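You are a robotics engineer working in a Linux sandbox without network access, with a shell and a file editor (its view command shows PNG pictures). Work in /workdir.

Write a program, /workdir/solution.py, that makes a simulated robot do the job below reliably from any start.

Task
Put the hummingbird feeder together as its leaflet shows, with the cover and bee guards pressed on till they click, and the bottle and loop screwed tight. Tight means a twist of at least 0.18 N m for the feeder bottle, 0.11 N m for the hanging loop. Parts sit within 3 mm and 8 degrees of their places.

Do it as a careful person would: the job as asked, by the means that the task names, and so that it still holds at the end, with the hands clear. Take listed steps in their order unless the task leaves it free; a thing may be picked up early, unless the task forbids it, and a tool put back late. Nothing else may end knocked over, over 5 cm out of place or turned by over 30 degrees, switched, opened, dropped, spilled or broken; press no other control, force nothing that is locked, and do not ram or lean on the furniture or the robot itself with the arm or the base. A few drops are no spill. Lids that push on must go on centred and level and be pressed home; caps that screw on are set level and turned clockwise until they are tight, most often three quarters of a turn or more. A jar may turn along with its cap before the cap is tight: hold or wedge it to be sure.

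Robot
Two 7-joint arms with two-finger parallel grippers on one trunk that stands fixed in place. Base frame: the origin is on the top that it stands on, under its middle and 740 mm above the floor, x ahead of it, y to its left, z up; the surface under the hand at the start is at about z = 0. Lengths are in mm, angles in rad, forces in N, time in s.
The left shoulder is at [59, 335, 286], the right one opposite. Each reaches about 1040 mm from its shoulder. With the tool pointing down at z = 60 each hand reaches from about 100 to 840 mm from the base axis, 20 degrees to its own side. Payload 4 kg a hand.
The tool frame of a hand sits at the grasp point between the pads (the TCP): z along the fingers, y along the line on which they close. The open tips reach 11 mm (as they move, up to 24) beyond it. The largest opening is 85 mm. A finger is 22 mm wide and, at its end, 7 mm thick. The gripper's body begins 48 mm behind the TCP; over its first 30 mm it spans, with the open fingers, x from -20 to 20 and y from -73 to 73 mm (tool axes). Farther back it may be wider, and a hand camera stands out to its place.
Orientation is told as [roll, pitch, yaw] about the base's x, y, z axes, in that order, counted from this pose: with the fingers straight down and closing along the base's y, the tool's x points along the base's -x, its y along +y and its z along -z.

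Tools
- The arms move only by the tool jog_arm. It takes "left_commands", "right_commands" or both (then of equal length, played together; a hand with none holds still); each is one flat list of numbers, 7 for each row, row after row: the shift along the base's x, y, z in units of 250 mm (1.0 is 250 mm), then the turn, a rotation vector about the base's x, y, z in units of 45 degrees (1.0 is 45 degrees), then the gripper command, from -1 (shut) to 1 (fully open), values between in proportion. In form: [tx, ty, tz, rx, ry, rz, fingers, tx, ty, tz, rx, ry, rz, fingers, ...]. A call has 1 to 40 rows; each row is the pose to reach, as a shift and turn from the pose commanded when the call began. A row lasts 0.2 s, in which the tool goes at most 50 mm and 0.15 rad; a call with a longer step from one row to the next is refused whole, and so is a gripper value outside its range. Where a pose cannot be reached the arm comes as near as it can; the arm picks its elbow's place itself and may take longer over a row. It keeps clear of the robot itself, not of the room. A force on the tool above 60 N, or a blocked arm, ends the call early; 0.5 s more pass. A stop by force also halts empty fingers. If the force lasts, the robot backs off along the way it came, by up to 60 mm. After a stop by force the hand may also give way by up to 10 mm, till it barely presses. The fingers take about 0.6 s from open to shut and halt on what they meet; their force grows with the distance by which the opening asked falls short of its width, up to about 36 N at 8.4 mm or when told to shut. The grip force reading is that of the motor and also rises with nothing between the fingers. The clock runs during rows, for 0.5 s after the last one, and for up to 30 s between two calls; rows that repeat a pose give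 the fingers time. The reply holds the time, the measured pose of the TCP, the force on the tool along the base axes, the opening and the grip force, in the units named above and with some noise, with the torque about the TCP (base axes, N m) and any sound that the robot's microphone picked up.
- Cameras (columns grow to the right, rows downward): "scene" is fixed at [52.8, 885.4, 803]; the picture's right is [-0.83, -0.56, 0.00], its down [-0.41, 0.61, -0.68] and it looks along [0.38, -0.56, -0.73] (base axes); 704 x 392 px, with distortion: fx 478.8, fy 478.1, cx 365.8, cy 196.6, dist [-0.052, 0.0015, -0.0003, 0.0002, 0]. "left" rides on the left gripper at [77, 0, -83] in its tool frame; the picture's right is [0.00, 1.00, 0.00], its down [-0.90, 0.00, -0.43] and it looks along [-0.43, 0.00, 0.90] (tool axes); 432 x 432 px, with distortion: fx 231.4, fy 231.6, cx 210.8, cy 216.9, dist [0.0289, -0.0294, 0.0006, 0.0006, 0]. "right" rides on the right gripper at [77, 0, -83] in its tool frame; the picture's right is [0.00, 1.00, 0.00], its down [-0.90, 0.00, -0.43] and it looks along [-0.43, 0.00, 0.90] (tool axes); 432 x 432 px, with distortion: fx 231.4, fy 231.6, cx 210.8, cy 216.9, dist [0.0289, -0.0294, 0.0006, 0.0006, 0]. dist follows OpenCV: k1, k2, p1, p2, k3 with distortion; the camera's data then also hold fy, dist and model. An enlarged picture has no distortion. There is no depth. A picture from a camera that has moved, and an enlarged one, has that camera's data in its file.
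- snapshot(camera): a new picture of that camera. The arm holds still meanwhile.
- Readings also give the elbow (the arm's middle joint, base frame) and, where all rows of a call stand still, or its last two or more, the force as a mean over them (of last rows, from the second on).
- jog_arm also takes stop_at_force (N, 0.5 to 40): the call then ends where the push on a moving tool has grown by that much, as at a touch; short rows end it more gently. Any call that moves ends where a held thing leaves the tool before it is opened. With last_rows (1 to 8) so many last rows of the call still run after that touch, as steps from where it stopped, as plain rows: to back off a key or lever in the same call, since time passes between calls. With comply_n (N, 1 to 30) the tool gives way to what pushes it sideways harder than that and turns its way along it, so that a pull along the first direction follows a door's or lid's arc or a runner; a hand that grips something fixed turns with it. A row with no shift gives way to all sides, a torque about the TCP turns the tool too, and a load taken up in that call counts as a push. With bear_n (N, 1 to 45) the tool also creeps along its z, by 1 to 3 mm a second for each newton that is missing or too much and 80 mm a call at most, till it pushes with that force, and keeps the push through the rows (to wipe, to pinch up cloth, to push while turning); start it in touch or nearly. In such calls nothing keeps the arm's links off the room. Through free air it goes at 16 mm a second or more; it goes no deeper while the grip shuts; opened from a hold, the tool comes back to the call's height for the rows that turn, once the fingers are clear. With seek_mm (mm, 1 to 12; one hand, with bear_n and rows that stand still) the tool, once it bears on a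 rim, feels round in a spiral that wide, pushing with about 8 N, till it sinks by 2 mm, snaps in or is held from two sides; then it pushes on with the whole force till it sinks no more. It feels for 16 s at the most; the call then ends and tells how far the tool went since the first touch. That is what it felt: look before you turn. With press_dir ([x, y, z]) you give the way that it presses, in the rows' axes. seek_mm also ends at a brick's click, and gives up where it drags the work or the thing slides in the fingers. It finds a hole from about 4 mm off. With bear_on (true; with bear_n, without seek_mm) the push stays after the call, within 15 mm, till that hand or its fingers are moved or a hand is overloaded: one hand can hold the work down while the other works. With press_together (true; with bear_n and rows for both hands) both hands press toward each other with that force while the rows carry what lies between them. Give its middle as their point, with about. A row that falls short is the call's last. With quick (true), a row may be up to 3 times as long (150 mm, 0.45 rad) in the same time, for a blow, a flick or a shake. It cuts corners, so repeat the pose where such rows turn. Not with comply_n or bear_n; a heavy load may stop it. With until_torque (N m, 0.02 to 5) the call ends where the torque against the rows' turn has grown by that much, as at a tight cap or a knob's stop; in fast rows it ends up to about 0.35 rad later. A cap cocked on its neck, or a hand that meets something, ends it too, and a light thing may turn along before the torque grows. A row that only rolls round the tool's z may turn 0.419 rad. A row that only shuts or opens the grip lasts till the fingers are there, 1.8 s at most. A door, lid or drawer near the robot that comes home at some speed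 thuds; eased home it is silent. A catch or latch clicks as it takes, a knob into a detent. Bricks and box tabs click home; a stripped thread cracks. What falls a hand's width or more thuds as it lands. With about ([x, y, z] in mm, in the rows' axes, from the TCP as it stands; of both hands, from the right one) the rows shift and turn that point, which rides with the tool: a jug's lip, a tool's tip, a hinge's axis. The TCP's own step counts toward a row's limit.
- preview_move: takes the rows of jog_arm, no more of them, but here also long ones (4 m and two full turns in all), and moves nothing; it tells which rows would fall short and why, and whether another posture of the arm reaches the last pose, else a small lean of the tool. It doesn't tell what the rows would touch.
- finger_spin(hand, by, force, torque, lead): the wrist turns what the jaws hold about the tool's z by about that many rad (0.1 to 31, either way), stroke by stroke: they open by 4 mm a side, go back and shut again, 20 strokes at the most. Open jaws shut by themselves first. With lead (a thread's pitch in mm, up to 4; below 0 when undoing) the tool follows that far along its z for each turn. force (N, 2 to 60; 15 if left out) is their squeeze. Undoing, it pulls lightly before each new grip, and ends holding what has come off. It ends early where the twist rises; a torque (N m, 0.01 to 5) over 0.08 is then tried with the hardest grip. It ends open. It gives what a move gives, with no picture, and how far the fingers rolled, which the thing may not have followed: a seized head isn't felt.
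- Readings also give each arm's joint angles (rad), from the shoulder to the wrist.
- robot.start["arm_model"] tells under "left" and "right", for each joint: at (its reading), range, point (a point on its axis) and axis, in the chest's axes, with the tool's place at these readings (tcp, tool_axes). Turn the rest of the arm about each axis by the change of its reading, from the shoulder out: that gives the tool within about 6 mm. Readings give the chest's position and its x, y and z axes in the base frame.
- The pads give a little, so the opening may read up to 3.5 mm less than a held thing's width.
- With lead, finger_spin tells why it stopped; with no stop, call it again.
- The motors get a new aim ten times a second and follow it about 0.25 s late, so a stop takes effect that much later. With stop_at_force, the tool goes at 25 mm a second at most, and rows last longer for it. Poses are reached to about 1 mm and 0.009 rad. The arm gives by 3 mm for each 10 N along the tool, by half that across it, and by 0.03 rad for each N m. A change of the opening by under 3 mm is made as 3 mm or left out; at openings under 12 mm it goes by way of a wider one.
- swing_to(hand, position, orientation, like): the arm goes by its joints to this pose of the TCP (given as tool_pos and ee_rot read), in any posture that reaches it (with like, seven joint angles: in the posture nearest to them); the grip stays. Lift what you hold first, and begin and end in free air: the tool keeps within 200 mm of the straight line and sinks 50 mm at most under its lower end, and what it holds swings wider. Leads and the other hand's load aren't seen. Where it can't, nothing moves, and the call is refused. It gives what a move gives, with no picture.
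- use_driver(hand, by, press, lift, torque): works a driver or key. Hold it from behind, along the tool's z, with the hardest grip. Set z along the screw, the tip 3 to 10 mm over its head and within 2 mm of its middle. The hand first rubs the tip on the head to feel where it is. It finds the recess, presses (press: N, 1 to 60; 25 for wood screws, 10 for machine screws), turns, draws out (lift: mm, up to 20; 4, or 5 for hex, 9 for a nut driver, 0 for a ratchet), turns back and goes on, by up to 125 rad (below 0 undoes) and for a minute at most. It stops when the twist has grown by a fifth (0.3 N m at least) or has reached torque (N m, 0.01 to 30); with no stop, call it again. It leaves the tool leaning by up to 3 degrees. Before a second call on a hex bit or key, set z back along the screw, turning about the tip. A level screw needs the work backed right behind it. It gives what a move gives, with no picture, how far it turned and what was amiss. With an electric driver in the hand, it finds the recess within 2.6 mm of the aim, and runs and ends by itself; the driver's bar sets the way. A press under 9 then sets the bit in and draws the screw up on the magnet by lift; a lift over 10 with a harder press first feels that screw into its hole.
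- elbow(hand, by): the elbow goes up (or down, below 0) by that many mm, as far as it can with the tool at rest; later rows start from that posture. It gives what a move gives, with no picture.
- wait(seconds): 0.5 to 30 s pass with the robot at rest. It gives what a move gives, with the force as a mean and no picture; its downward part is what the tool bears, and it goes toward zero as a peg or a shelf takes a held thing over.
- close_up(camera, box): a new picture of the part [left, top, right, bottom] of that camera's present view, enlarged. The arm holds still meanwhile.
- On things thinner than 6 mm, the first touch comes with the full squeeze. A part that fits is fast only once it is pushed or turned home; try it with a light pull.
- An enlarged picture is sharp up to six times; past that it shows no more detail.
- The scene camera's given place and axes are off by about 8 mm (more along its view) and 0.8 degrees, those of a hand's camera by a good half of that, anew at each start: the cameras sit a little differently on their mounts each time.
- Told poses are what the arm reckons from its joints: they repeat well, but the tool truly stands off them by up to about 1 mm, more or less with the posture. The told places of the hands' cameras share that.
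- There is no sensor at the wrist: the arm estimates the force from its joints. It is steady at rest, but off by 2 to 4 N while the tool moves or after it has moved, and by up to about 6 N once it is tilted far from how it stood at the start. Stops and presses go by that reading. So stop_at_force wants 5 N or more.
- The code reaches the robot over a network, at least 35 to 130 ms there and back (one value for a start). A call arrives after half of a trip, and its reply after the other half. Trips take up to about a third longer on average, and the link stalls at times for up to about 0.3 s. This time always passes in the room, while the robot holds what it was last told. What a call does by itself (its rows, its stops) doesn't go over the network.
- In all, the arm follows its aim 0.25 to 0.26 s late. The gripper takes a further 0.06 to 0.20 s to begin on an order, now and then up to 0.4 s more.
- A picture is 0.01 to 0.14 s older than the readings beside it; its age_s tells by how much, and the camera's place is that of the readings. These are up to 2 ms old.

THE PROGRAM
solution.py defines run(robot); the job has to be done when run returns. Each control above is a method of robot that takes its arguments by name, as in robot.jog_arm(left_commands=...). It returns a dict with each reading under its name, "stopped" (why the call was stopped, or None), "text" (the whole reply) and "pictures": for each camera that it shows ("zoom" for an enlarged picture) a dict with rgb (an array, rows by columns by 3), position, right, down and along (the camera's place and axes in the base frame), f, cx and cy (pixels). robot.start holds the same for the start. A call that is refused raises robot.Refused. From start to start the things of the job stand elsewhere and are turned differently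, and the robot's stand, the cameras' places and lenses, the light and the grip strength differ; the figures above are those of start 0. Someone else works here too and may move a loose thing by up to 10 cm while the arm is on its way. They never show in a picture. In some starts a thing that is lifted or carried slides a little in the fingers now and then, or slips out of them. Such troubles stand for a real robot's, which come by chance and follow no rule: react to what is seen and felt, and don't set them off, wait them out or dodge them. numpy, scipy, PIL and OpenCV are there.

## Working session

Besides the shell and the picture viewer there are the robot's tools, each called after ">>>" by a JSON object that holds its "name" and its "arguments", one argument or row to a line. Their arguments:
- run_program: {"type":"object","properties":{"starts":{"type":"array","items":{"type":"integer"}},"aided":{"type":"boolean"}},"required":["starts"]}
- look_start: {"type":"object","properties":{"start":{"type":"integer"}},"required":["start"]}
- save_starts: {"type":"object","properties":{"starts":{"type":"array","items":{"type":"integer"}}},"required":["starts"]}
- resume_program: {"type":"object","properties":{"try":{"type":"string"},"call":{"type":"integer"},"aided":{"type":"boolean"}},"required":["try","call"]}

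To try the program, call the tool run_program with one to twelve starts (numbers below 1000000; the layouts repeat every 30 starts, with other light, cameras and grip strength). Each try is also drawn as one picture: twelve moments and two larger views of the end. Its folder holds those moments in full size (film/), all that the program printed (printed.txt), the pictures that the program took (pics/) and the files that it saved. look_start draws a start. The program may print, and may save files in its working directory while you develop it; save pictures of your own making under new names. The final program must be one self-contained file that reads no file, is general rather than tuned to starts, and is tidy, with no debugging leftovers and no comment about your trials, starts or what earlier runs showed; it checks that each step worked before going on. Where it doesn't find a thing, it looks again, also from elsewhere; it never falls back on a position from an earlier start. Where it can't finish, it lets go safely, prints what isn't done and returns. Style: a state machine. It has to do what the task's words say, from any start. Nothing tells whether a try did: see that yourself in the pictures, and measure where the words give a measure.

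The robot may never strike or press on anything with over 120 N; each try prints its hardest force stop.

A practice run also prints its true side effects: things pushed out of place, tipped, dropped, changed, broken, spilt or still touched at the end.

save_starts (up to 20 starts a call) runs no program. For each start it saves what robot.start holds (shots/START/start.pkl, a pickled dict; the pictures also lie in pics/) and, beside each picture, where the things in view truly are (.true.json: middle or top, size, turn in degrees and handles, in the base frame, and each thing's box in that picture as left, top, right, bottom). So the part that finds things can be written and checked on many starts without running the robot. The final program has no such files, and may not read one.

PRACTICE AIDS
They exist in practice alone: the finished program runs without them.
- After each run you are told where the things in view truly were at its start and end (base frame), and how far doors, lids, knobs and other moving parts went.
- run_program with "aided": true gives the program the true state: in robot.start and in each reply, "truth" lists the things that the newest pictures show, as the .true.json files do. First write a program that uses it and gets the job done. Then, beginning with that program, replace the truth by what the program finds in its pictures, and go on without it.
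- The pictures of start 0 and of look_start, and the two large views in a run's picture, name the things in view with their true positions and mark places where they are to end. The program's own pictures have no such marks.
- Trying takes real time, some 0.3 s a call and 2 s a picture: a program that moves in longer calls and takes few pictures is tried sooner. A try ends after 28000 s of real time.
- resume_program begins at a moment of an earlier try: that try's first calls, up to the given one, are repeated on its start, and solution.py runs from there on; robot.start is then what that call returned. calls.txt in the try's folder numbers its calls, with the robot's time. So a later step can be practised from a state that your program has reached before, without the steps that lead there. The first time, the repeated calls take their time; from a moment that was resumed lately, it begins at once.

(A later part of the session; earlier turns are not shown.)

```bash
cd /workdir; f(){ grep -v "fit #\|map [fbcpah]\|elb\|CHOOSE\|RECOVER" | grep -v "g 8[45]" | cut -c1-$1; }; echo 11; sed -n '/== FETCH cover/,/#160 /p' runs/038_start11/log.txt | sed 's/ J \[.*\]//' | f 150 | awk 'NR<22 || NR>72'
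```

```text
11
== FETCH cover real 315
  #105 t162 l jog 29  [152.5, 512.6, 145.1] F [-0.9, 1.5, 1.2] g 53.9
   reached left [128.9 488.9  41.9] twist -3.52 lean -18 cost 0.6
   located cover [123.8 487.   16.5] yaw -12 up 1.0 T [124.0, 487.0, 17.0] d=[ 0.2 -0.   0.5] yaw 78.0 tilt 0 z [0.0, 33.0]
  #108 t164 l jog 3  [158.2, 508.7, 145.8] F [-1.3, 1.5, 0.0] g 53.9
   reached left [129.7 490.8  41.9] twist -3.74 lean -18 cost 2.6
   located cover [124.  486.9  16.5] yaw -12 up 1.0 T [124.0, 487.0, 17.0] d=[-0.   0.1  0.5] yaw 78.0 tilt 0 z [0.0, 33.0]
  #111 t165 l jog 1  [158.0, 508.7, 145.7] F [-1.4, 1.4, 0.0] g 53.9
   reached left [129.9 490.7  41.9] twist -3.73 lean -18 cost 0.6
  #112 t166 l jog 3  [140.0, 497.4, 81.8] F [-0.9, 0.1, -2.0] g 53.9
  #113 t169 l jog 14 st8 [129.1, 490.7, 41.5] F [-0.9, 1.1, -0.5] g 53.9
  #114 t171 l jog 3  [129.0, 490.6, 41.5] F [-0.8, 0.6, 0.2] g 38.4
== MOUNT cover real 332
  #116 t177 l jog 29  [473.5, 80.0, 110.2] F [-1.3, 0.7, -2.2] g 38.4
   reached left [495.8  -1.8  58.7] twist -3.80 lean -18 cost 0.0
   feeder [494.5   4.7   0. ] yaw -30.0 T [495.0, 6.0, 12.0] d=[0.5 1.3 0. ] yaw -128.0 tilt 0 z [0.0, 24.0]
   held T [473.0, 86.0, 79.0] d=[ 0.8 -0.3 -6.2] yaw -30.0 tilt 1 z [62.0, 97.0]
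  #118 t179 l jog 4  [495.8, -1.8, 69.1] F [-1.2, 2.5, -2.2] g 38.4
  #119 t181 l jog 8 st6 [496.3, -1.5, 65.2] F [-2.1, 2.3, -0.8] g 38.4 STOP8
     foot [495.    4.8  23.7]
  #120 t182 l jog 3  [497.6, -2.2, 69.3] F [-1.7, 1.4, -0.6] g 38.4
  #155 t236 l jog 8 st6 [496.5, -4.6, 65.3] F [0.2, 1.3, -2.3] g 38.4 STOP8
     foot [495.2   1.7  23.8]
  #156 t237 l jog 2  [496.7, -4.4, 89.8] F [-0.9, 1.6, 0.2] g 38.4
>> mount: the cover does not go into its place
  #158 t243 l jog 26  [294.4, 615.7, 121.7] F [-2.6, 2.8, -1.5] g 0.0 stopped in row 22 (left hand): the held thing left the tool; the commanded pose 
>> recover: the cover has slipped out of the fingers
  #159 t244 l jog 2  [294.5, 615.6, 121.6] F [-1.5, 2.3, -1.1] g 0.0
  #160 t245 l jog 3  [294.5, 615.6, 121.6] F [-1.4, 2.3, -1.2] g 13.9
== FETCH cover real 509
  #200 t310 l jog 12  [281.5, 628.2, 148.5] F [-0.8, 2.4, -0.9] g 53.9
   reached left [282.  628.   39.6] twist -3.29 lean -0 cost 0.0
   located cover [283.  628.7  16.5] yaw -26 up 1.0 T [283.0, 630.0, 17.0] d=[-0.   1.3  0.5] yaw 64.0 tilt 0 z [0.0, 33.0]
  #203 t312 l jog 5  [283.0, 628.8, 148.0] F [-0.4, 0.7, 1.0] g 53.9
   reached left [283.  628.7  39.6] twist -3.74 lean -0 cost 2.0
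   located cover [282.9 628.9  16.5] yaw -26 up 1.0 T [283.0, 630.0, 17.0] d=[0.1 1.1 0.5] yaw 64.0 tilt 0 z [0.0, 33.0]
  #206 t313 l jog 1  [283.0, 628.6, 148.1] F [-0.4, 0.8, 1.0] g 53.9
   reached left [282.9 628.9  39.6] twist -3.74 lean -0 cost 0.0
  #207 t314 l jog 3  [282.2, 629.2, 82.1] F [-1.0, 2.0, -1.4] g 53.9
  #208 t317 l jog 15 st8 [283.0, 629.0, 39.7] F [-0.2, -0.5, -1.2] g 53.9
  #209 t319 l jog 3  [283.0, 628.9, 39.6] F [-0.5, 1.9, 1.4] g 38.4
== MOUNT cover real 537
  #211 t325 l jog 23  [472.4, 86.1, 108.4] F [-0.4, 2.2, -1.9] g 38.4
   reached left [494.6   4.2  56.8] twist -3.81 lean -0 cost 0.0
   feeder [494.8   0.4   0. ] yaw -30.0 T [495.0, 1.0, 12.0] d=[0.2 0.6 0. ] yaw -128.0 tilt 0 z [0.0, 24.0]
   held T [473.0, 87.0, 85.0] d=[ 0.2  0.5 -0.3] yaw -30.0 tilt 0 z [69.0, 102.0]
  #213 t326 l jog 4  [494.3, -0.8, 68.1] F [0.0, 0.5, 0.1] g 38.4
  #214 t328 l jog 8 st6 [494.5, -0.2, 57.7] F [-0.9, 0.5, 1.5] g 38.4
     foot [495.    0.2  18.1]
  #215 t329 l jog 2  [494.5, -0.1, 57.7] F [-0.7, 0.4, 2.1] g 38.4
  #216 t331 l jog 3  [494.1, 0.0, 57.0] F [-0.3, 0.5, -1.2] g 45.9
  #217 t332 l jog 3  [494.6, -0.2, 107.1] F [-2.1, -1.6, -1.2] g 45.9
== PRESS cover real 553
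  #219 t333 l jog 2  [494.4, -0.2, 108.9] F [-1.9, 1.0, -1.3] g 28.8
   reached left [495.    0.2  73.7] twist -3.80 lean -0 cost 0.0
   feeder [495.2   0.1   0. ] yaw -120.0 T [496.0, 1.0, 35.0] d=[0.8 0.9 1.5] yaw -30.0 tilt 0 z [18.0, 51.0]
   last cover T [496.0, 1.0, 35.0] d=[0.8 0.9 1.5] yaw -30.0 tilt 0 z [18.0, 51.0]
  #221 t334 l jog 2  [494.5, 0.2, 87.5] F [-1.8, 0.6, 0.8] g 28.8
  #222 t336 l jog 6 st7.0 [495.3, -0.5, 74.2] F [-2.2, 1.9, 4.7] g 28.8
  #223 t337 l jog 5 be22 [496.3, -0.7, 72.5] F [-4.9, 5.3, 20.5] g 30.1 heard: snap
  #224 t338 l jog 2  [496.1, -0.8, 72.6] F [-3.0, 3.3, 10.7] g 29.1
  #225 t339 l jog 3  [496.1, -0.8, 72.6] F [-2.9, 3.4, 10.6] g 29.1
  #226 t340 l jog 3  [495.2, 0.4, 117.3] F [-0.7, 1.0, -1.0] g 28.8
>> the cover has clicked
== CONFIRM cover real 563
  #228 t342 l jog 4  [494.3, 0.3, 109.3] F [-1.6, 2.0, 1.1] g 40.0
   reached left [495.2   0.1  75. ] twist -3.80 lean -0 cost 0.0
   feeder [495.9  -1.1   0. ] yaw -119.8 T [496.0, 0.0, 34.0] d=[0.1 1.1 0.5] yaw -30.0 tilt 0 z [17.0, 50.0]
   last cover T [496.0, 0.0, 34.0] d=[0.1 1.1 0.5] yaw -30.0 tilt 0 z [17.0, 50.0]
>> the cover is in place
== FETCH perch ring real 564
  #231 t345 l jog 11  [228.7, 105.2, 162.1] F [-0.8, 1.4, 0.1] g 62.0
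   reached left [230.  126.3  39.7] twist -3.84 lean -10 cost 0.3
   located perch ring [230.1 129.4  12. ] yaw -0 up 1.0 T [230.0, 130.0, 12.0] d=[-0.1  0.6  0. ] yaw -90.0 tilt 0 z [0.0, 24.0]
  #234 t346 l jog 2  [229.4, 104.2, 162.0] F [-1.2, 2.1, -0.8] g 62.0
   reached left [230.1 125.8  39.7] twist -3.84 lean -10 cost 0.3
  #235 t347 l jog 3  [229.8, 118.6, 79.8] F [-1.6, 1.5, 0.2] g 62.0
  #236 t350 l jog 14 st8 [229.5, 125.6, 40.2] F [-1.2, 3.3, -0.8] g 62.0
  #237 t352 l jog 3  [229.5, 125.6, 40.5] F [-1.3, 3.0, -1.2] g 48.7
== MOUNT perch ring real 572
  #239 t356 l jog 16  [493.1, -4.3, 106.2] F [-1.4, 2.3, 1.3] g 48.7
   reached left [494.1  -4.5  54.7] twist -4.57 lean -10 cost 0.0
   feeder [496.   -1.3   0. ] yaw -119.9 T [496.0, 0.0, 34.0] d=[0.  1.3 0.5] yaw -30.0 tilt 0 z [17.0, 50.0]
   held T [496.0, 0.0, 78.0] d=[0.5 0.9 0.3] yaw -120.0 tilt 0 z [66.0, 91.0]
  #241 t357 l jog 3  [493.2, -4.2, 80.5] F [-1.8, 2.8, -0.9] g 48.7
  #242 t360 l jog 14 st6 [493.9, -4.1, 60.5] F [-3.0, 2.3, -0.8] g 48.7
     foot [496.3  -0.7  20. ]
  #243 t361 l jog 2  [494.0, -4.3, 60.6] F [-3.0, 2.3, -0.6] g 48.7
  #244 t363 l jog 3  [494.0, -4.3, 60.6] F [-3.0, 2.3, -0.4] g 55.5
  #245 t364 l jog 3  [494.2, -4.9, 110.9] F [-1.7, 1.0, 0.5] g 55.5
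== CONFIRM perch ring real 586
  #247 t365 l jog 5  [495.2, -1.4, 97.9] F [-2.2, 1.4, -0.9] g 55.5
   reached left [496.   -1.3  63. ] twist -4.58 lean -0 cost 0.0
   feeder [496.   -1.2   0. ] yaw -119.9 T [496.0, 0.0, 34.0] d=[0.  1.2 0.5] yaw -30.0 tilt 0 z [17.0, 50.0]
   last perch ring T [497.0, 0.0, 26.0] d=[1.  1.2 0. ] yaw -120.0 tilt 0 z [14.0, 38.0]
>> the perch ring is in place
== FETCH flower real 588
  #250 t368 l jog 9  [435.6, 92.3, 90.3] F [-3.3, 1.8, 0.0] g 43.7
   reached left [436.   92.   25.6] twist -3.89 lean -0 cost 0.0
   located flower [436.   92.8   5. ] yaw 44 up 1.0 T [436.0, 94.0, 5.0] d=[0.  1.2 0. ] yaw 152.0 tilt 0 z [0.0, 10.0]
  #253 t369 l jog 2  [435.5, 93.1, 90.4] F [-1.0, 2.0, -1.7] g 43.7
   reached left [436.   92.8  25.6] twist -3.89 lean -0 cost 0.0
  #254 t370 l jog 2  [435.0, 92.9, 67.5] F [-3.4, 0.2, 0.2] g 43.7
  #255 t374 l jog 15 st8 [435.2, 92.7, 25.5] F [-1.1, 1.2, 0.5] g 43.7
  #256 t375 l jog 3  [435.2, 92.6, 25.8] F [-1.2, 1.2, 0.8] g 30.1
== MOUNT flower real 596
  #258 t378 l jog 10  [489.5, -12.8, 91.9] F [-2.0, 0.7, -0.6] g 30.1
   reached left [475.6 -36.9  54. ] twist -4.51 lean -0 cost 0.0
   feeder [496.   -0.9   0. ] yaw -119.9 T [496.0, 0.0, 34.0] d=[0.  0.9 0.5] yaw -30.0 tilt 0 z [17.0, 50.0]
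   held T [490.0, -11.0, 71.0] d=[ 0.   1.7 -0.1] yaw 108.0 tilt 0 z [66.0, 76.0]
  #260 t379 l jog 3  [475.2, -36.9, 70.5] F [-1.2, 1.9, 1.0] g 30.1
  #261 t381 l jog 9 st6 [475.2, -36.1, 58.8] F [-1.1, 1.3, 1.6] g 30.1
     foot [475.7 -36.   33. ]
  #262 t382 l jog 2  [475.2, -36.1, 58.8] F [-1.2, 1.3, 1.6] g 30.1
  #263 t384 l jog 3  [475.2, -36.2, 58.8] F [-1.1, 1.3, 1.6] g 36.9
  #264 t385 l jog 3  [474.7, -36.3, 109.1] F [-0.9, 0.8, -1.4] g 36.9
== CONFIRM flower real 607
  #266 t386 l jog 2  [475.4, -36.6, 97.9] F [-1.6, 0.7, 1.6] g 40.0
   reached left [475.5 -36.5  63. ] twist -4.51 lean -0 cost 0.0
   feeder [495.8  -1.    0. ] yaw -120.1 T [496.0, 0.0, 34.0] d=[0.2 1.  0.5] yaw -30.0 tilt 0 z [17.0, 50.0]
   last flower T [476.0, -35.0, 33.0] d=[0.8 1.4 0. ] yaw 108.0 tilt 0 z [28.0, 38.0]
>> the flower is in place
== FETCH flower real 609
  #269 t395 l jog 40  [520.0, 112.2, 90.5] F [-1.9, -0.4, -0.2] g 44.0
  #270 t395 l jog 1  [519.6, 112.2, 90.6] F [-1.7, -0.7, -0.6] g 44.0
   reached left [520.  112.   25.6] twist -0.87 lean -0 cost 0.0
   located flower [518.5 112.9   5. ] yaw 40 up 1.0 T [518.0, 114.0, 5.0] d=[-0.5  1.1  0. ] yaw 148.0 tilt 0 z [0.0, 10.0]
  #274 t399 l jog 2  [517.9, 112.9, 90.0] F [-1.3, 0.9, -1.8] g 44.0
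   reached left [518.5 112.9  25.6] twist -0.87 lean -0 cost 0.0
  #275 t400 l jog 2  [517.7, 112.7, 67.2] F [-1.0, 1.3, -0.1] g 44.0
  #276 t403 l jog 14 st8 [517.9, 113.0, 25.4] F [-1.2, 3.3, 1.5] g 44.0
  #277 t405 l jog 3  [518.1, 113.0, 25.6] F [-1.2, 3.4, 1.7] g 30.1
== MOUNT flower real 624
  #279 t408 l jog 10  [501.9, 10.1, 92.1] F [-3.3, -0.5, 0.0] g 30.1
   reached left [516.4  34.6  53.8] twist -1.52 lean -0 cost 0.0
   feeder [496.   -1.2   0. ] yaw -120.1 T [496.0, 0.0, 34.0] d=[0.  1.2 0.5] yaw -30.0 tilt 0 z [17.0, 50.0]
   held T [502.0, 12.0, 71.0] d=[-0.3  1.9 -0.5] yaw 103.0 tilt 0 z [66.0, 77.0]
  #281 t409 l jog 3  [515.9, 34.1, 70.7] F [-1.6, 1.9, -1.3] g 30.1
  #282 t411 l jog 9 st6 [515.7, 34.3, 58.1] F [-2.5, 0.9, -1.5] g 30.1
     foot [516.1  34.3  32.5]
  #283 t412 l jog 2  [515.8, 34.2, 58.4] F [-2.6, 0.9, -1.6] g 30.1
  #284 t413 l jog 3  [515.8, 34.2, 58.4] F [-2.6, 0.9, -1.5] g 36.9
  #285 t414 l jog 3  [516.0, 34.2, 108.2] F [-4.7, 1.3, -2.0] g 36.9
== CONFIRM flower real 636
  #287 t416 l jog 2  [516.3, 35.1, 97.3] F [-2.4, 1.7, 1.5] g 40.0
   reached left [516.6  34.2  63. ] twist -1.52 lean -0 cost 0.0
   feeder [495.7  -1.1   0. ] yaw -120.0 T [496.0, 0.0, 34.0] d=[0.3 1.1 0.5] yaw -30.0 tilt 0 z [17.0, 50.0]
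   last flower T [516.0, 36.0, 33.0] d=[-0.2  1.6  0. ] yaw 103.0 tilt 0 z [28.0, 38.0]
>> the flower is in place
== FETCH flower real 637
  #290 t418 l jog 7  [359.1, 86.2, 89.9] F [-1.5, 1.6, 1.1] g 44.0
   reached left [360.   86.   25.6] twist -1.41 lean -0 cost 0.0
   located flower [360.1  84.9   5. ] yaw 2 up 1.0 T [361.0, 86.0, 5.0] d=[ 0.9  1.1 -0. ] yaw 38.0 tilt 0 z [0.0, 10.0]
  #293 t419 l jog 2  [359.7, 85.2, 89.8] F [-1.0, 2.0, 0.3] g 44.0
   reached left [360.1  84.9  25.6] twist -1.41 lean -0 cost 0.0
  #294 t420 l jog 2  [359.4, 85.1, 67.4] F [-0.8, 2.3, -0.3] g 44.0
  #295 t423 l jog 14 st8 [359.9, 84.9, 25.4] F [-2.7, 1.7, 0.0] g 44.0
  #296 t425 l jog 3  [359.8, 84.9, 25.5] F [-2.6, 1.8, 0.3] g 30.1
== MOUNT flower real 645
  #298 t428 l jog 16  [435.6, 33.6, 92.0] F [-0.5, 2.0, -2.3] g 30.1
   reached left [460.3  19.4  53.7] twist -3.01 lean -0 cost 0.0
   feeder [496.   -1.5   0. ] yaw -120.1 T [496.0, 0.0, 34.0] d=[-0.   1.5  0.5] yaw -30.0 tilt 0 z [17.0, 50.0]
   held T [437.0, 34.0, 72.0] d=[1.  0.4 0.5] yaw -52.0 tilt 0 z [67.0, 77.0]
  #300 t430 l jog 3  [460.6, 19.3, 71.0] F [-1.5, 0.6, -0.5] g 30.1
  #301 t432 l jog 9 st6 [460.3, 18.9, 57.6] F [-0.6, 1.0, 0.7] g 30.1
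     foot [460.7  18.9  32.1]
  #302 t433 l jog 2  [460.4, 18.9, 58.0] F [-0.6, 1.0, 0.7] g 30.1
  #303 t434 l jog 3  [460.4, 18.9, 58.0] F [-0.7, 1.1, 0.8] g 36.9
  #304 t436 l jog 3  [459.9, 19.0, 108.5] F [-1.1, 1.8, -0.7] g 36.9
== CONFIRM flower real 658
  #306 t437 l jog 2  [459.9, 19.4, 97.7] F [-1.9, 3.4, 0.9] g 40.0
   reached left [460.5  19.   63. ] twist -3.01 lean -0 cost 0.0
   feeder [496.2  -1.2   0. ] yaw -120.2 T [496.0, 0.0, 34.0] d=[-0.2  1.2  0.5] yaw -30.0 tilt 0 z [17.0, 50.0]
   last flower T [461.0, 20.0, 33.0] d=[0.3 0.6 0. ] yaw -52.0 tilt 0 z [28.0, 38.0]
>> the flower is in place
== FETCH flower real 660
  #309 t440 l jog 11  [367.2, 304.2, 91.0] F [-1.9, 1.0, 0.4] g 44.0
   reached left [368.  304.   25.6] twist -3.06 lean -0 cost 0.0
   located flower [368.2 303.5   5. ] yaw 54 up 1.0 T [369.0, 305.0, 5.0] d=[0.8 1.5 0. ] yaw 18.0 tilt 0 z [0.0, 10.0]
  #312 t441 l jog 2  [367.7, 302.9, 90.9] F [-0.8, 2.6, -0.6] g 44.0
   reached left [368.2 303.5  25.6] twist -3.06 lean -0 cost 0.0
  #313 t442 l jog 2  [367.8, 303.5, 67.0] F [-0.4, 2.6, -1.7] g 44.0
  #314 t445 l jog 14 st8 [368.1, 303.4, 24.9] F [-1.4, 1.9, 0.3] g 44.0
  #315 t447 l jog 3  [368.2, 303.4, 25.1] F [-1.3, 1.8, 0.7] g 29.4
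== MOUNT flower real 668
  #317 t450 l jog 13  [507.4, -8.4, 91.2] F [0.0, 2.4, -0.7] g 29.4
   reached left [532.  -22.1  53.3] twist -3.03 lean 0 cost 0.0
   feeder [495.7  -1.3   0. ] yaw -120.2 T [496.0, 0.0, 34.0] d=[0.3 1.3 0.5] yaw -30.0 tilt 0 z [17.0, 50.0]
   held T [508.0, -7.0, 71.0] d=[ 0.6  1.1 -0.1] yaw -12.0 tilt 0 z [66.0, 76.0]
  #319 t451 l jog 3  [530.6, -22.5, 70.5] F [-1.6, -1.3, 0.2] g 29.4
  #320 t454 l jog 9 st6 [531.1, -22.1, 57.9] F [-1.2, 1.9, -0.4] g 29.4
     foot [531.2 -21.8  32.8]
  #321 t455 l jog 2  [531.2, -22.1, 58.3] F [-1.3, 1.9, -0.4] g 29.4
  #322 t456 l jog 3  [531.2, -22.1, 58.3] F [-1.2, 1.9, -0.4] g 36.9
  #323 t457 l jog 3  [531.0, -21.7, 107.3] F [-0.7, -0.3, -0.5] g 36.9
== CONFIRM flower real 681
  #325 t458 l jog 2  [530.5, -22.0, 97.7] F [-0.9, 1.5, -0.6] g 39.7
   reached left [531.1 -22.   63. ] twist -3.03 lean -0 cost 0.0
   feeder [495.6  -1.3   0. ] yaw -120.5 T [496.0, 0.0, 34.0] d=[0.4 1.3 0.5] yaw -30.0 tilt 0 z [17.0, 50.0]
   last flower T [532.0, -21.0, 33.0] d=[1.1 1.  0. ] yaw -12.0 tilt 0 z [28.0, 38.0]
>> the flower is in place
== FETCH bee guard real 683
  #328 t461 l jog 8  [359.4, 8.2, 87.4] F [-2.7, 1.4, 1.0] g 30.7
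   reached left [360.    8.   29.9] twist -3.11 lean -0 cost 0.0
   located bee guard [358.7   7.6   7. ] yaw -0 up 1.0 T [359.0, 9.0, 7.0] d=[0.3 1.4 0. ] yaw -177.0 tilt 0 z [0.0, 14.0]
  #331 t462 l jog 2  [358.4, 7.7, 87.6] F [-0.6, -0.4, -0.1] g 30.7
   reached left [358.7   7.6  29.9] twist -3.10 lean -0 cost 0.0
  #332 t463 l jog 2  [358.9, 7.7, 71.0] F [0.6, 2.1, 1.4] g 30.7
  #333 t466 l jog 14 st8 [357.8, 7.4, 29.3] F [0.3, 2.8, 0.9] g 30.7
  #334 t468 l jog 3  [358.0, 7.4, 29.6] F [0.3, 2.7, 1.2] g 14.9
== MOUNT bee guard real 690
  #336 t470 l jog 8  [506.7, -7.5, 95.8] F [-1.3, 2.9, -1.5] g 14.9
   reached left [531.  -22.1  64.8] twist -3.03 lean -0 cost 0.0
   feeder [495.9  -1.3   0. ] yaw -120.6 T [496.0, 0.0, 34.0] d=[0.1 1.3 0.5] yaw -30.0 tilt 0 z [17.0, 50.0]
   held T [508.0, -6.0, 73.0] d=[ 0.8  1.5 -0.2] yaw -163.0 tilt 0 z [66.0, 80.0]
  #338 t471 l jog 3  [531.1, -21.8, 74.8] F [0.9, 0.8, 0.1] g 14.9
  #339 t473 l jog 7 st6 [530.7, -22.4, 66.0] F [-2.9, 1.2, 2.5] g 14.9
     foot [531.2 -22.4  36.4]
== PRESS bee guard real 698
  #340 t474 l jog 5 be22 [534.5, -24.7, 65.2] F [-1.7, 3.1, 21.9] g 14.9
     foot [535.4 -25.   35.6]
  #341 t476 l jog 5 be34 [537.8, -26.0, 63.3] F [-2.2, 4.7, 33.9] g 14.9 heard: snap
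     foot [539.  -26.4  33.7]
  #342 t477 l jog 2  [534.9, -24.2, 63.2] F [-1.5, 1.7, 18.9] g 14.9
< truncated lines 226-487 >
...38.0, 183.0]
  #537 t775 l jog 3 be8 [503.9, -10.6, 148.2] F [-1.2, -0.4, 8.3] g 55.5
     foot [503.9 -11.5  39.2]
   feeder [504.4 -10.    0. ] yaw -180.0 T [505.0, -10.0, 34.0] d=[ 0.6 -0.   0.5] yaw 0.0 tilt 0 z [17.0, 50.0]
   held T [505.0, -10.0, 111.0] d=[-0.   0.5 -0.7] yaw -66.0 tilt 0 z [38.0, 183.0]
  #540 t782 r jog 27  [505.5, -163.3, 117.1] F [-2.9, 1.6, -0.7] g 26.0
   reached right [504.4 -67.1  61.4] twist -2.10 lean 60 cost 0.0
  #541 t784 r jog 3  [505.6, -103.9, 82.0] F [-1.6, 3.0, -0.1] g 26.0 Rm None
  #542 t787 r jog 14 st8 [505.2, -67.1, 61.6] F [-1.2, 1.5, 0.2] g 26.0 Rm None
  #543 t788 r jog 3  [505.0, -67.1, 61.6] F [-2.2, 1.5, 0.4] g 14.9
  #544 t789 l jog 2 be15 [504.1, -10.7, 148.2] F [-1.5, 2.2, 14.6] g 55.5
     foot [504.1 -11.6  39.2]
  #545 t790 l jog 3 be15 [506.7, -10.4, 148.3] F [1.7, 0.8, 13.4] g 55.5
     foot [506.9 -11.1  39.3]
  #546 t792 l jog 3 be15 [507.2, -10.8, 148.2] F [0.9, -0.5, 14.9] g 55.5
     foot [507.5 -11.8  39.2]
  #547 t793 l jog 3 be15 [508.3, -10.8, 147.9] F [5.0, 0.4, 15.2] g 55.5
     foot [509.3 -11.4  38.9]
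  #548 t794 l jog 3 be15 [508.7, -10.9, 147.9] F [5.3, -2.4, 14.7] g 55.5
     foot [509.6 -11.7  38.9]
  #549 t795 l jog 2  [508.7, -10.0, 148.4] F [5.2, -2.7, 7.3] g 55.5 Rm None
  #550 t796 l jog 3  [508.8, -9.0, 148.5] F [3.6, 0.9, 6.1] g 55.5
     foot [510.4  -9.7  39.5]
  #551 t797 l jog 3  [507.7, -9.3, 148.2] F [3.4, 1.5, 6.2] g 55.5
     foot [508.7 -10.   39.2]
  #552 t798 l jog 3  [506.5, -10.2, 148.2] F [2.0, 2.1, 8.2] g 55.5
     foot [507.4 -11.1  39.2]
>> the bottle is tight at 0.34 N m
  #553 t799 l jog 2  [506.4, -10.1, 148.2] F [3.3, 0.8, 4.7] g 55.5 Rm None
  #554 t801 l jog 3  [506.8, -10.2, 148.2] F [-0.1, 1.1, -0.5] g 76.3
  #555 t802 l jog 3  [503.7, -10.1, 215.2] F [-2.7, 1.8, 0.1] g 76.3 Rm None
  #556 t804 r jog 3  [505.7, -67.6, 61.5] F [-1.4, 2.7, -1.3] g 25.7
  #557 t805 r jog 4  [504.9, -162.6, 116.2] F [-1.6, 2.2, -2.7] g 25.7 Rm None
   reached right [ 250. -650.  430.] twist -0.56 lean -0 cost 0.0
== CONFIRM bottle real 1266
  #561 t812 l jog 2  [503.4, -9.9, 243.0] F [-3.6, 1.8, 0.0] g 76.3
   reached left [504.4 -10.  208. ] twist -1.30 lean -0 cost 0.0
   feeder [508.4 -11.1   0. ] yaw 176.1 T [509.0, -10.0, 34.0] d=[0.6 1.1 0.5] yaw -4.0 tilt 0 z [17.0, 50.0]
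   last bottle T [509.0, -10.0, 111.0] d=[0.6 1.1 0.5] yaw -71.0 tilt 0 z [38.0, 183.0]
>> the bottle is in place
== FETCH ant moat real 1271
  #565 t818 l jog 12  [371.4, 168.4, 103.1] F [-1.2, 1.6, -1.9] g 70.4
   reached left [372.  168.   27.1] twist -2.14 lean -0 cost 0.0
   located ant moat [370.8 165.2  11. ] yaw -0 up 1.0 T [372.0, 166.0, 11.0] d=[1.2 0.8 0. ] yaw -110.0 tilt 0 z [0.0, 22.0]
  #568 t819 l jog 2  [369.8, 164.9, 103.1] F [-0.4, -0.2, -0.3] g 70.4
   reached left [370.8 165.2  27.1] twist -2.13 lean -0 cost 0.0
  #569 t820 l jog 2  [370.5, 165.5, 69.1] F [-2.0, 1.9, 1.0] g 70.4
  #570 t824 l jog 15 st8 [370.4, 164.7, 27.1] F [-1.4, 1.3, 0.3] g 70.4
  #571 t825 l jog 3  [370.5, 164.6, 27.2] F [-1.5, 1.8, 2.6] g 53.6
== MOUNT ant moat real 1281
  #573 t828 l jog 13  [466.9, -31.2, 225.9] F [-2.2, 0.8, -1.2] g 53.6
   reached left [508.2 -11.3 176.4] twist -2.04 lean -0 cost 0.0
   feeder [508.5 -11.2   0. ] yaw 176.1 T [509.0, -10.0, 34.0] d=[0.5 1.2 0.5] yaw -4.0 tilt 0 z [17.0, 50.0]
   held T [468.0, -30.0, 210.0] d=[0.5 1.1 0.3] yaw -114.0 tilt 0 z [199.0, 221.0]
  #575 t830 l jog 4  [507.4, -11.0, 213.6] F [-1.2, 0.5, 1.5] g 53.6
  #576 t836 l jog 26 st6 [507.8, -11.6, 176.2] F [-2.1, 0.6, 0.6] g 53.6
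     foot [508.4 -11.5 149. ]
  #577 t837 l jog 2  [507.8, -11.6, 176.2] F [-2.1, 0.6, 0.9] g 53.6
  #578 t838 l jog 3  [507.8, -11.7, 175.5] F [-1.1, 0.4, -0.6] g 60.8
  #579 t839 l jog 3  [508.2, -11.1, 225.4] F [-2.7, 1.8, 1.0] g 60.8
== CONFIRM ant moat real 1302
  #581 t840 l jog 2  [508.1, -11.1, 230.3] F [-0.9, 2.2, 0.9] g 60.8
   reached left [508.5 -11.2 196. ] twist -2.04 lean -0 cost 0.0
   feeder [508.5 -11.3   0. ] yaw 176.1 T [509.0, -10.0, 34.0] d=[0.5 1.3 0.5] yaw -4.0 tilt 0 z [17.0, 50.0]
   last ant moat T [509.0, -11.0, 160.0] d=[0.5 0.3 0. ] yaw -115.0 tilt 0 z [149.0, 171.0]
>> the ant moat is in place
== FETCH hanging loop real 1304
  #584 t845 l jog 21  [334.2, 447.2, 82.6] F [-1.6, 1.0, -1.3] g 44.0
   reached left [303.1 440.4  28.1] twist -3.36 lean -30 cost 0.6
   located hanging loop [294.9 436.7  10. ] yaw 13 up 0.0 T [295.0, 437.0, 10.0] d=[0.1 0.3 0. ] yaw 103.0 tilt 90 z [0.0, 20.0]
  #587 t852 l jog 2  [336.6, 445.5, 83.1] F [-0.4, 0.4, -2.3] g 44.0
   reached left [306.  439.2  28.1] twist -3.34 lean -30 cost 0.6
  #588 t853 l jog 2  [325.9, 444.0, 64.5] F [-0.1, 1.3, -1.0] g 44.0
  #589 t856 l jog 15 st8 [305.7, 438.8, 27.8] F [-0.1, 2.0, 0.4] g 44.0
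  #590 t858 l jog 3  [305.8, 438.7, 27.9] F [-0.5, 0.7, -0.1] g 27.9
  #592 t866 l jog 19  [314.2, 606.0, 82.6] F [0.1, 1.7, 2.9] g 27.9
   reached left [314.8 605.5  35.5] twist -5.01 lean 60 cost 0.4
  #594 t869 l jog 2  [314.1, 605.9, 53.9] F [-0.7, 0.0, 3.6] g 27.9
  #595 t873 l jog 13 st6 [314.1, 605.7, 32.3] F [-1.2, -1.2, 3.8] g 27.9 STOP13
     foot [323.6 590.   -0. ]
  #596 t874 l jog 2  [314.2, 605.8, 33.2] F [-0.5, -0.5, 2.2] g 27.9
  #597 t875 l jog 3  [314.2, 605.8, 33.2] F [-0.7, 1.5, 1.8] g 44.3
  #598 t876 l jog 2  [314.7, 605.6, 78.5] F [-0.4, 0.1, 1.1] g 44.3
== FETCH hanging loop real 1352
  #600 t880 l jog 17  [323.7, 590.1, 94.1] F [-0.7, 1.4, 1.0] g 38.4
   reached left [323.6 590.   30.8] twist -3.40 lean -0 cost 0.0
   located hanging loop [323.  589.9  21. ] yaw -60 up 1.0 T [323.0, 591.0, 21.0] d=[0.  1.1 0. ] yaw 30.0 tilt 0 z [0.0, 43.0]
  #603 t881 l jog 2  [322.4, 589.6, 94.3] F [-1.0, 1.0, 0.6] g 38.4
   reached left [323.  589.9  30.8] twist -3.39 lean -0 cost 0.0
  #604 t882 l jog 2  [321.7, 589.7, 72.7] F [-2.9, 2.2, 0.0] g 38.4
  #605 t886 l jog 15 st8 [322.3, 589.7, 30.8] F [-1.4, 1.7, 0.7] g 38.4
  #606 t888 l jog 3  [322.2, 589.7, 30.7] F [-1.4, 1.7, 0.7] g 20.1
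== MOUNT hanging loop real 1361
  #608 t894 l jog 28  [513.0, -41.2, 229.4] F [-0.5, 1.5, -1.9] g 20.1
   reached left [508.5 -11.7 201.9] twist -0.73 lean -0 cost 0.1
   feeder [508.4 -10.8   0. ] yaw 176.1 T [509.0, -10.0, 34.0] d=[0.6 0.8 0.5] yaw -4.0 tilt 0 z [17.0, 50.0]
   held T [515.0, -40.0, 221.0] d=[0.  0.8 0.9] yaw 101.0 tilt 0 z [199.0, 243.0]
  #611 t898 l jog 3  [507.1, -10.7, 218.1] F [-1.7, 1.3, 1.7] g 20.1
  #612 t900 l jog 9 st6 [508.0, -11.7, 207.3] F [-2.3, 1.8, 4.6] g 20.1
     foot [508.3 -11.3 176.6]
== SCREW hanging loop real 1378
  #613 t902 l jog 5 be8 [507.8, -12.2, 207.1] F [-2.5, 3.7, 7.9] g 20.1
     foot [508.1 -11.8 176.4]
  #614 t910 l jog 19 be8 [509.1, -13.1, 205.9] F [0.5, 2.1, 9.9] g 20.1
     foot [509.3 -13.3 175.2]
  #615 t911 l jog 2  [509.0, -13.0, 205.9] F [1.1, 1.4, 5.3] g 20.1
  #616 t913 l jog 3  [509.0, -13.1, 205.9] F [0.0, 3.2, 0.6] g 38.1
  #617 t914 l jog 2  [507.8, -11.6, 210.1] F [-0.1, 1.1, 0.5] g 38.1
  #618 t917 l jog 13  [507.7, -11.1, 210.1] F [0.9, 1.4, -0.9] g 38.1
  #619 t918 l jog 2  [509.2, -12.7, 206.0] F [-1.1, 1.8, -1.4] g 38.1
  #620 t920 l jog 3  [509.3, -12.6, 206.2] F [-1.7, 3.2, -1.0] g 20.1
  #621 t921 l jog 5 be8 [509.4, -12.6, 206.2] F [-4.0, 4.5, 8.3] g 20.1
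     foot [509.4 -12.8 175.2]
  #622 t927 l jog 13 be8 [509.1, -13.6, 205.5] F [-3.2, 4.0, 6.1] g 20.1
     foot [510.1 -13.5 174.5]
  #623 t928 l jog 2  [509.1, -13.5, 205.5] F [-2.3, 2.5, 4.3] g 20.1
  #624 t930 l jog 3  [509.1, -13.6, 205.5] F [-1.3, 2.0, -2.0] g 38.1
  #625 t931 l jog 2  [510.0, -13.1, 209.2] F [-3.6, 1.5, -1.6] g 38.1
  #626 t934 l jog 13  [509.3, -13.3, 208.4] F [-2.0, 2.5, 0.8] g 38.1
  #627 t935 l jog 2  [509.9, -13.3, 204.7] F [-0.8, 1.2, 0.6] g 38.1
  #628 t937 l jog 3  [509.9, -13.2, 204.6] F [-0.8, 1.5, 0.6] g 20.1
  #629 t938 l jog 5 be8 [510.0, -13.3, 204.6] F [-2.2, 2.1, 7.2] g 20.1
     foot [510.3 -13.3 174.5]
  #630 t944 l jog 13 be8 [510.6, -13.6, 203.9] F [-1.7, 2.1, 8.8] g 20.1
     foot [511.4 -13.6 173.8]
  #631 t945 l jog 2  [510.6, -13.6, 203.9] F [-0.8, 1.4, 4.4] g 20.1
  #632 t947 l jog 3  [510.5, -13.6, 203.9] F [-2.0, 0.1, 0.0] g 38.1
  #633 t948 l jog 2  [510.5, -13.4, 208.6] F [-1.4, 1.8, 0.3] g 38.1
  #634 t952 l jog 13  [509.9, -13.9, 208.1] F [-2.2, 0.7, -0.1] g 38.1
  #635 t953 l jog 2  [511.2, -13.4, 204.5] F [-1.0, 2.1, 0.6] g 38.1
  #636 t954 l jog 3  [511.2, -13.3, 204.5] F [-1.0, 2.7, 0.4] g 20.1
  #637 t956 l jog 5 be8 [511.3, -13.1, 204.5] F [-2.7, 3.6, 8.3] g 20.1
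     foot [511.4 -13.1 173.8]
  #638 t961 l jog 13 be8 [511.7, -13.8, 203.4] F [-4.0, 2.1, 6.2] g 20.1
     foot [512.6 -13.9 172.7]
  #639 t962 l jog 2  [511.7, -14.0, 203.4] F [-4.2, 3.0, 3.6] g 20.1
  #640 t964 l jog 3  [511.7, -14.0, 203.3] F [-3.0, 1.2, -1.4] g 38.1
  #641 t965 l jog 2  [511.5, -14.0, 208.0] F [-0.8, 2.6, -1.7] g 38.1
  #642 t969 l jog 13  [512.4, -13.9, 207.5] F [-2.8, 2.5, -0.9] g 38.1
  #643 t970 l jog 2  [512.4, -13.8, 203.2] F [-1.9, 1.7, 0.4] g 38.1
  #644 t972 l jog 3  [512.4, -13.7, 203.2] F [-1.9, 2.3, 0.3] g 20.1
  #645 t973 l jog 5 be8 [512.5, -13.5, 203.1] F [-3.8, 3.3, 8.5] g 20.1
     foot [512.7 -13.7 172.6]
  #646 t979 l jog 13 be8 [514.0, -15.4, 202.1] F [-0.8, 0.3, 8.5] g 20.1
     foot [515.  -15.5 171.6]
  #647 t980 l jog 2  [514.0, -15.4, 202.2] F [-0.2, 0.0, 5.5] g 20.1
  #648 t982 l jog 3  [514.0, -15.5, 202.2] F [-1.9, 1.0, 0.7] g 38.1
  #649 t982 l jog 2  [512.8, -13.8, 205.9] F [-2.7, 1.6, -0.4] g 38.1
  #650 t986 l jog 13  [513.2, -13.4, 205.8] F [-1.4, 1.6, -0.7] g 38.1
  #651 t987 l jog 2  [514.4, -15.4, 201.8] F [0.3, 0.4, -0.8] g 38.1
  #652 t989 l jog 3  [514.4, -15.3, 201.7] F [-0.4, 1.1, -1.2] g 20.1
  #653 t990 l jog 5 be8 [514.5, -15.0, 201.6] F [-2.5, 1.8, 8.5] g 20.1
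     foot [515.1 -15.  171.5]
  #654 t996 l jog 13 be8 [515.4, -16.4, 201.0] F [-0.9, 2.0, 7.4] g 20.1
     foot [515.8 -16.6 170.9]
  #655 t997 l jog 2  [515.3, -16.3, 201.0] F [-0.3, 1.8, 3.0] g 20.1
  #656 t998 l jog 3  [513.8, -15.7, 198.0] F [-1.3, 1.9, 1.0] g 38.1
  #657 t999 l jog 2  [516.1, -15.4, 208.5] F [-1.6, 0.6, -0.4] g 38.1
  #658 t1003 l jog 13  [515.8, -15.9, 208.0] F [-1.0, 2.6, -0.5] g 38.1
  #659 t1004 l jog 2  [515.7, -16.4, 201.5] F [0.6, 0.8, -0.1] g 38.1
  #660 t1006 l jog 3  [515.7, -16.3, 201.5] F [0.2, 1.3, 0.1] g 20.1
  #661 t1007 l jog 5 be8 [515.8, -15.9, 201.4] F [-1.5, 2.3, 8.0] g 20.1
     foot [515.9 -16.  170.8]
  #662 t1013 l jog 13 be8 [516.3, -17.1, 200.5] F [-1.3, 0.0, 8.3] g 19.5
     foot [517.3 -17.3 169.9]
  #663 t1014 l jog 2  [516.4, -17.1, 200.5] F [-1.9, 0.7, 4.4] g 19.5
  #664 t1016 l jog 3  [516.3, -17.1, 200.4] F [-0.9, 0.5, 0.2] g 38.4
  #665 t1017 l jog 2  [516.6, -16.7, 204.0] F [-2.2, 1.5, 0.3] g 38.4
  #666 t1020 l jog 13  [517.1, -17.2, 204.3] F [-1.8, 1.6, -2.4] g 38.4
  #667 t1021 l jog 2  [516.6, -17.5, 200.9] F [-1.8, 1.5, -1.0] g 38.4
  #668 t1023 l jog 3  [516.7, -17.4, 201.0] F [-1.6, 2.0, -1.1] g 19.5
  #669 t1024 l jog 5 be8 [516.9, -16.7, 200.6] F [-3.9, 3.1, 8.6] g 19.5
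     foot [517.5 -17.  169.5]
  #670 t1028 l jog 8 be8 [517.8, -17.5, 200.1] F [-2.6, 0.7, 6.4] g 19.5
     foot [518.3 -17.8 169. ]
== TIGHTEN hanging loop real 1686
  #671 t1029 l jog 2  [517.7, -17.5, 200.1] F [-2.0, 0.4, 4.7] g 19.5
  #672 t1031 l jog 3  [517.7, -17.5, 200.1] F [-2.3, 0.9, -1.3] g 38.1
  #673 t1032 l jog 2  [516.7, -18.1, 203.0] F [-1.3, 1.6, -1.5] g 38.1
  #674 t1036 l jog 13  [516.5, -18.0, 202.8] F [-3.0, 0.8, -1.0] g 38.1
  #675 t1036 l jog 2  [518.0, -17.6, 199.7] F [-2.4, 2.0, 0.5] g 38.1
  #676 t1038 l jog 3  [517.9, -17.7, 199.8] F [-3.0, 2.3, 1.0] g 19.5
   feeder [517.9 -16.5   0. ] yaw -163.6 T [519.0, -16.0, 34.0] d=[1.1 0.5 0.5] yaw 16.0 tilt 0 z [17.0, 50.0]
   held T [519.0, -16.0, 192.0] d=[0.5 1.5 2. ] yaw 112.0 tilt 0 z [171.0, 214.0]
  #678 t1040 l jog 3 be8 [518.7, -17.4, 199.8] F [-0.2, 1.7, 7.5] g 19.5
     foot [519.2 -17.6 169. ]
   feeder [519.5 -16.4   0. ] yaw 179.9 T [520.0, -16.0, 34.0] d=[0.5 0.4 0.5] yaw 0.0 tilt 0 z [17.0, 50.0]
   held T [520.0, -16.0, 192.0] d=[0.6 1.3 2. ] yaw 96.0 tilt 0 z [171.0, 214.0]
  #681 t1047 r jog 27  [518.3, -168.1, 121.4] F [-10.9, 1.5, 13.1] g 26.0
   reached right [519.4 -73.6  61.4] twist -2.08 lean 60 cost 0.0
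  #682 t1048 r jog 3  [521.0, -110.8, 76.7] F [-1.7, 2.2, -2.1] g 25.7 Rm None
  #683 t1051 r jog 14 st8 [521.0, -74.1, 61.5] F [-0.7, -0.5, -1.8] g 25.7 Rm None
  #684 t1053 r jog 3  [520.5, -74.1, 61.7] F [-3.2, -0.3, -1.2] g 14.9
  #685 t1054 l jog 2 be15 [519.1, -17.1, 199.7] F [-0.4, 2.2, 14.1] g 19.5
     foot [519.7 -17.3 168.9]
  #686 t1055 l jog 3 be15 [520.4, -17.2, 199.5] F [-0.6, -0.1, 14.9] g 19.5
     foot [521.  -17.4 168.7]
  #687 t1056 l jog 3 be15 [520.9, -17.3, 199.2] F [0.1, 1.7, 16.0] g 19.5
     foot [521.5 -17.5 168.4]
  #688 t1057 l jog 3 be15 [520.9, -17.5, 198.8] F [-1.4, 1.9, 13.0] g 19.5
     foot [521.6 -17.7 168. ]
  #689 t1058 l jog 3 be15 [520.8, -17.4, 198.5] F [1.7, 2.1, 14.8] g 19.5
     foot [521.5 -17.6 167.7]
  #690 t1060 l jog 3 be15 [520.8, -17.2, 198.3] F [1.6, 0.2, 13.4] g 19.5
     foot [521.4 -17.4 167.5]
  #691 t1061 l jog 3 be15 [521.3, -17.2, 198.3] F [3.3, 0.6, 16.1] g 20.1
     foot [521.9 -17.5 167.5]
  #692 t1062 l jog 3 be15 [521.0, -17.3, 198.3] F [2.1, 0.6, 14.0] g 20.1
     foot [521.7 -17.5 167.5]
  #693 t1063 l jog 3 be15 [521.6, -17.4, 198.2] F [4.7, -2.2, 15.0] g 20.1
     foot [522.2 -17.6 167.4]
  #694 t1064 l jog 3 be15 [521.5, -17.2, 198.3] F [3.9, 0.6, 13.8] g 20.1
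     foot [522.2 -17.4 167.5]
  #695 t1065 l jog 3 be15 [522.3, -17.5, 198.0] F [3.7, -0.3, 14.7] g 20.1
     foot [522.9 -17.6 167.2]
  #696 t1066 l jog 3 be15 [522.6, -17.0, 198.2] F [4.6, -0.4, 13.1] g 20.1
     foot [523.2 -17.2 167.4]
  #697 t1067 l jog 2  [522.0, -16.7, 198.5] F [4.0, 0.4, 8.6] g 20.1 Rm None
  #698 t1069 l jog 3  [522.6, -15.9, 198.3] F [1.3, 2.0, 9.5] g 20.1
     foot [523.3 -16.  167.5]
  #699 t1070 l jog 3  [520.9, -16.1, 198.3] F [1.8, 3.2, 10.7] g 20.1
     foot [521.6 -16.2 167.5]
>> the hanging loop is tight at 0.28 N m
  #700 t1071 l jog 2  [520.9, -16.6, 198.3] F [2.8, 2.7, 6.6] g 20.1 Rm None
  #701 t1073 l jog 3  [521.1, -16.5, 198.1] F [-1.5, 3.0, 1.2] g 38.1
  #702 t1074 l jog 3  [518.2, -17.4, 265.5] F [0.0, 2.5, -0.3] g 38.1 Rm None
  #703 t1075 r jog 3  [521.5, -74.9, 61.6] F [-1.9, 0.3, -2.1] g 26.4
  #704 t1077 r jog 4  [519.4, -169.0, 116.9] F [-3.8, 3.3, -0.9] g 26.4 Rm None
   reached right [ 250. -650.  430.] twist -0.56 lean -0 cost 0.0
== CONFIRM hanging loop real 1837
  #708 t1084 l jog 4  [518.9, -16.3, 272.5] F [-0.9, 1.3, -1.1] g 41.2
   reached left [519.5 -16.4 238. ] twist -1.94 lean -0 cost 0.0
   feeder [524.9 -18.    0. ] yaw 175.1 T [525.0, -17.0, 34.0] d=[0.1 1.  0.5] yaw -5.0 tilt 0 z [17.0, 50.0]
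   last hanging loop T [525.0, -17.0, 192.0] d=[0.1 1.  0. ] yaw 74.0 tilt 0 z [171.0, 214.0]
>> the hanging loop is in place
== FINISH hanging loop real 1841
  #711 t1088 l jog 3  [518.8, -17.0, 319.2] F [-1.7, 1.3, -1.5] g 40.9
>> the feeder is put together
```

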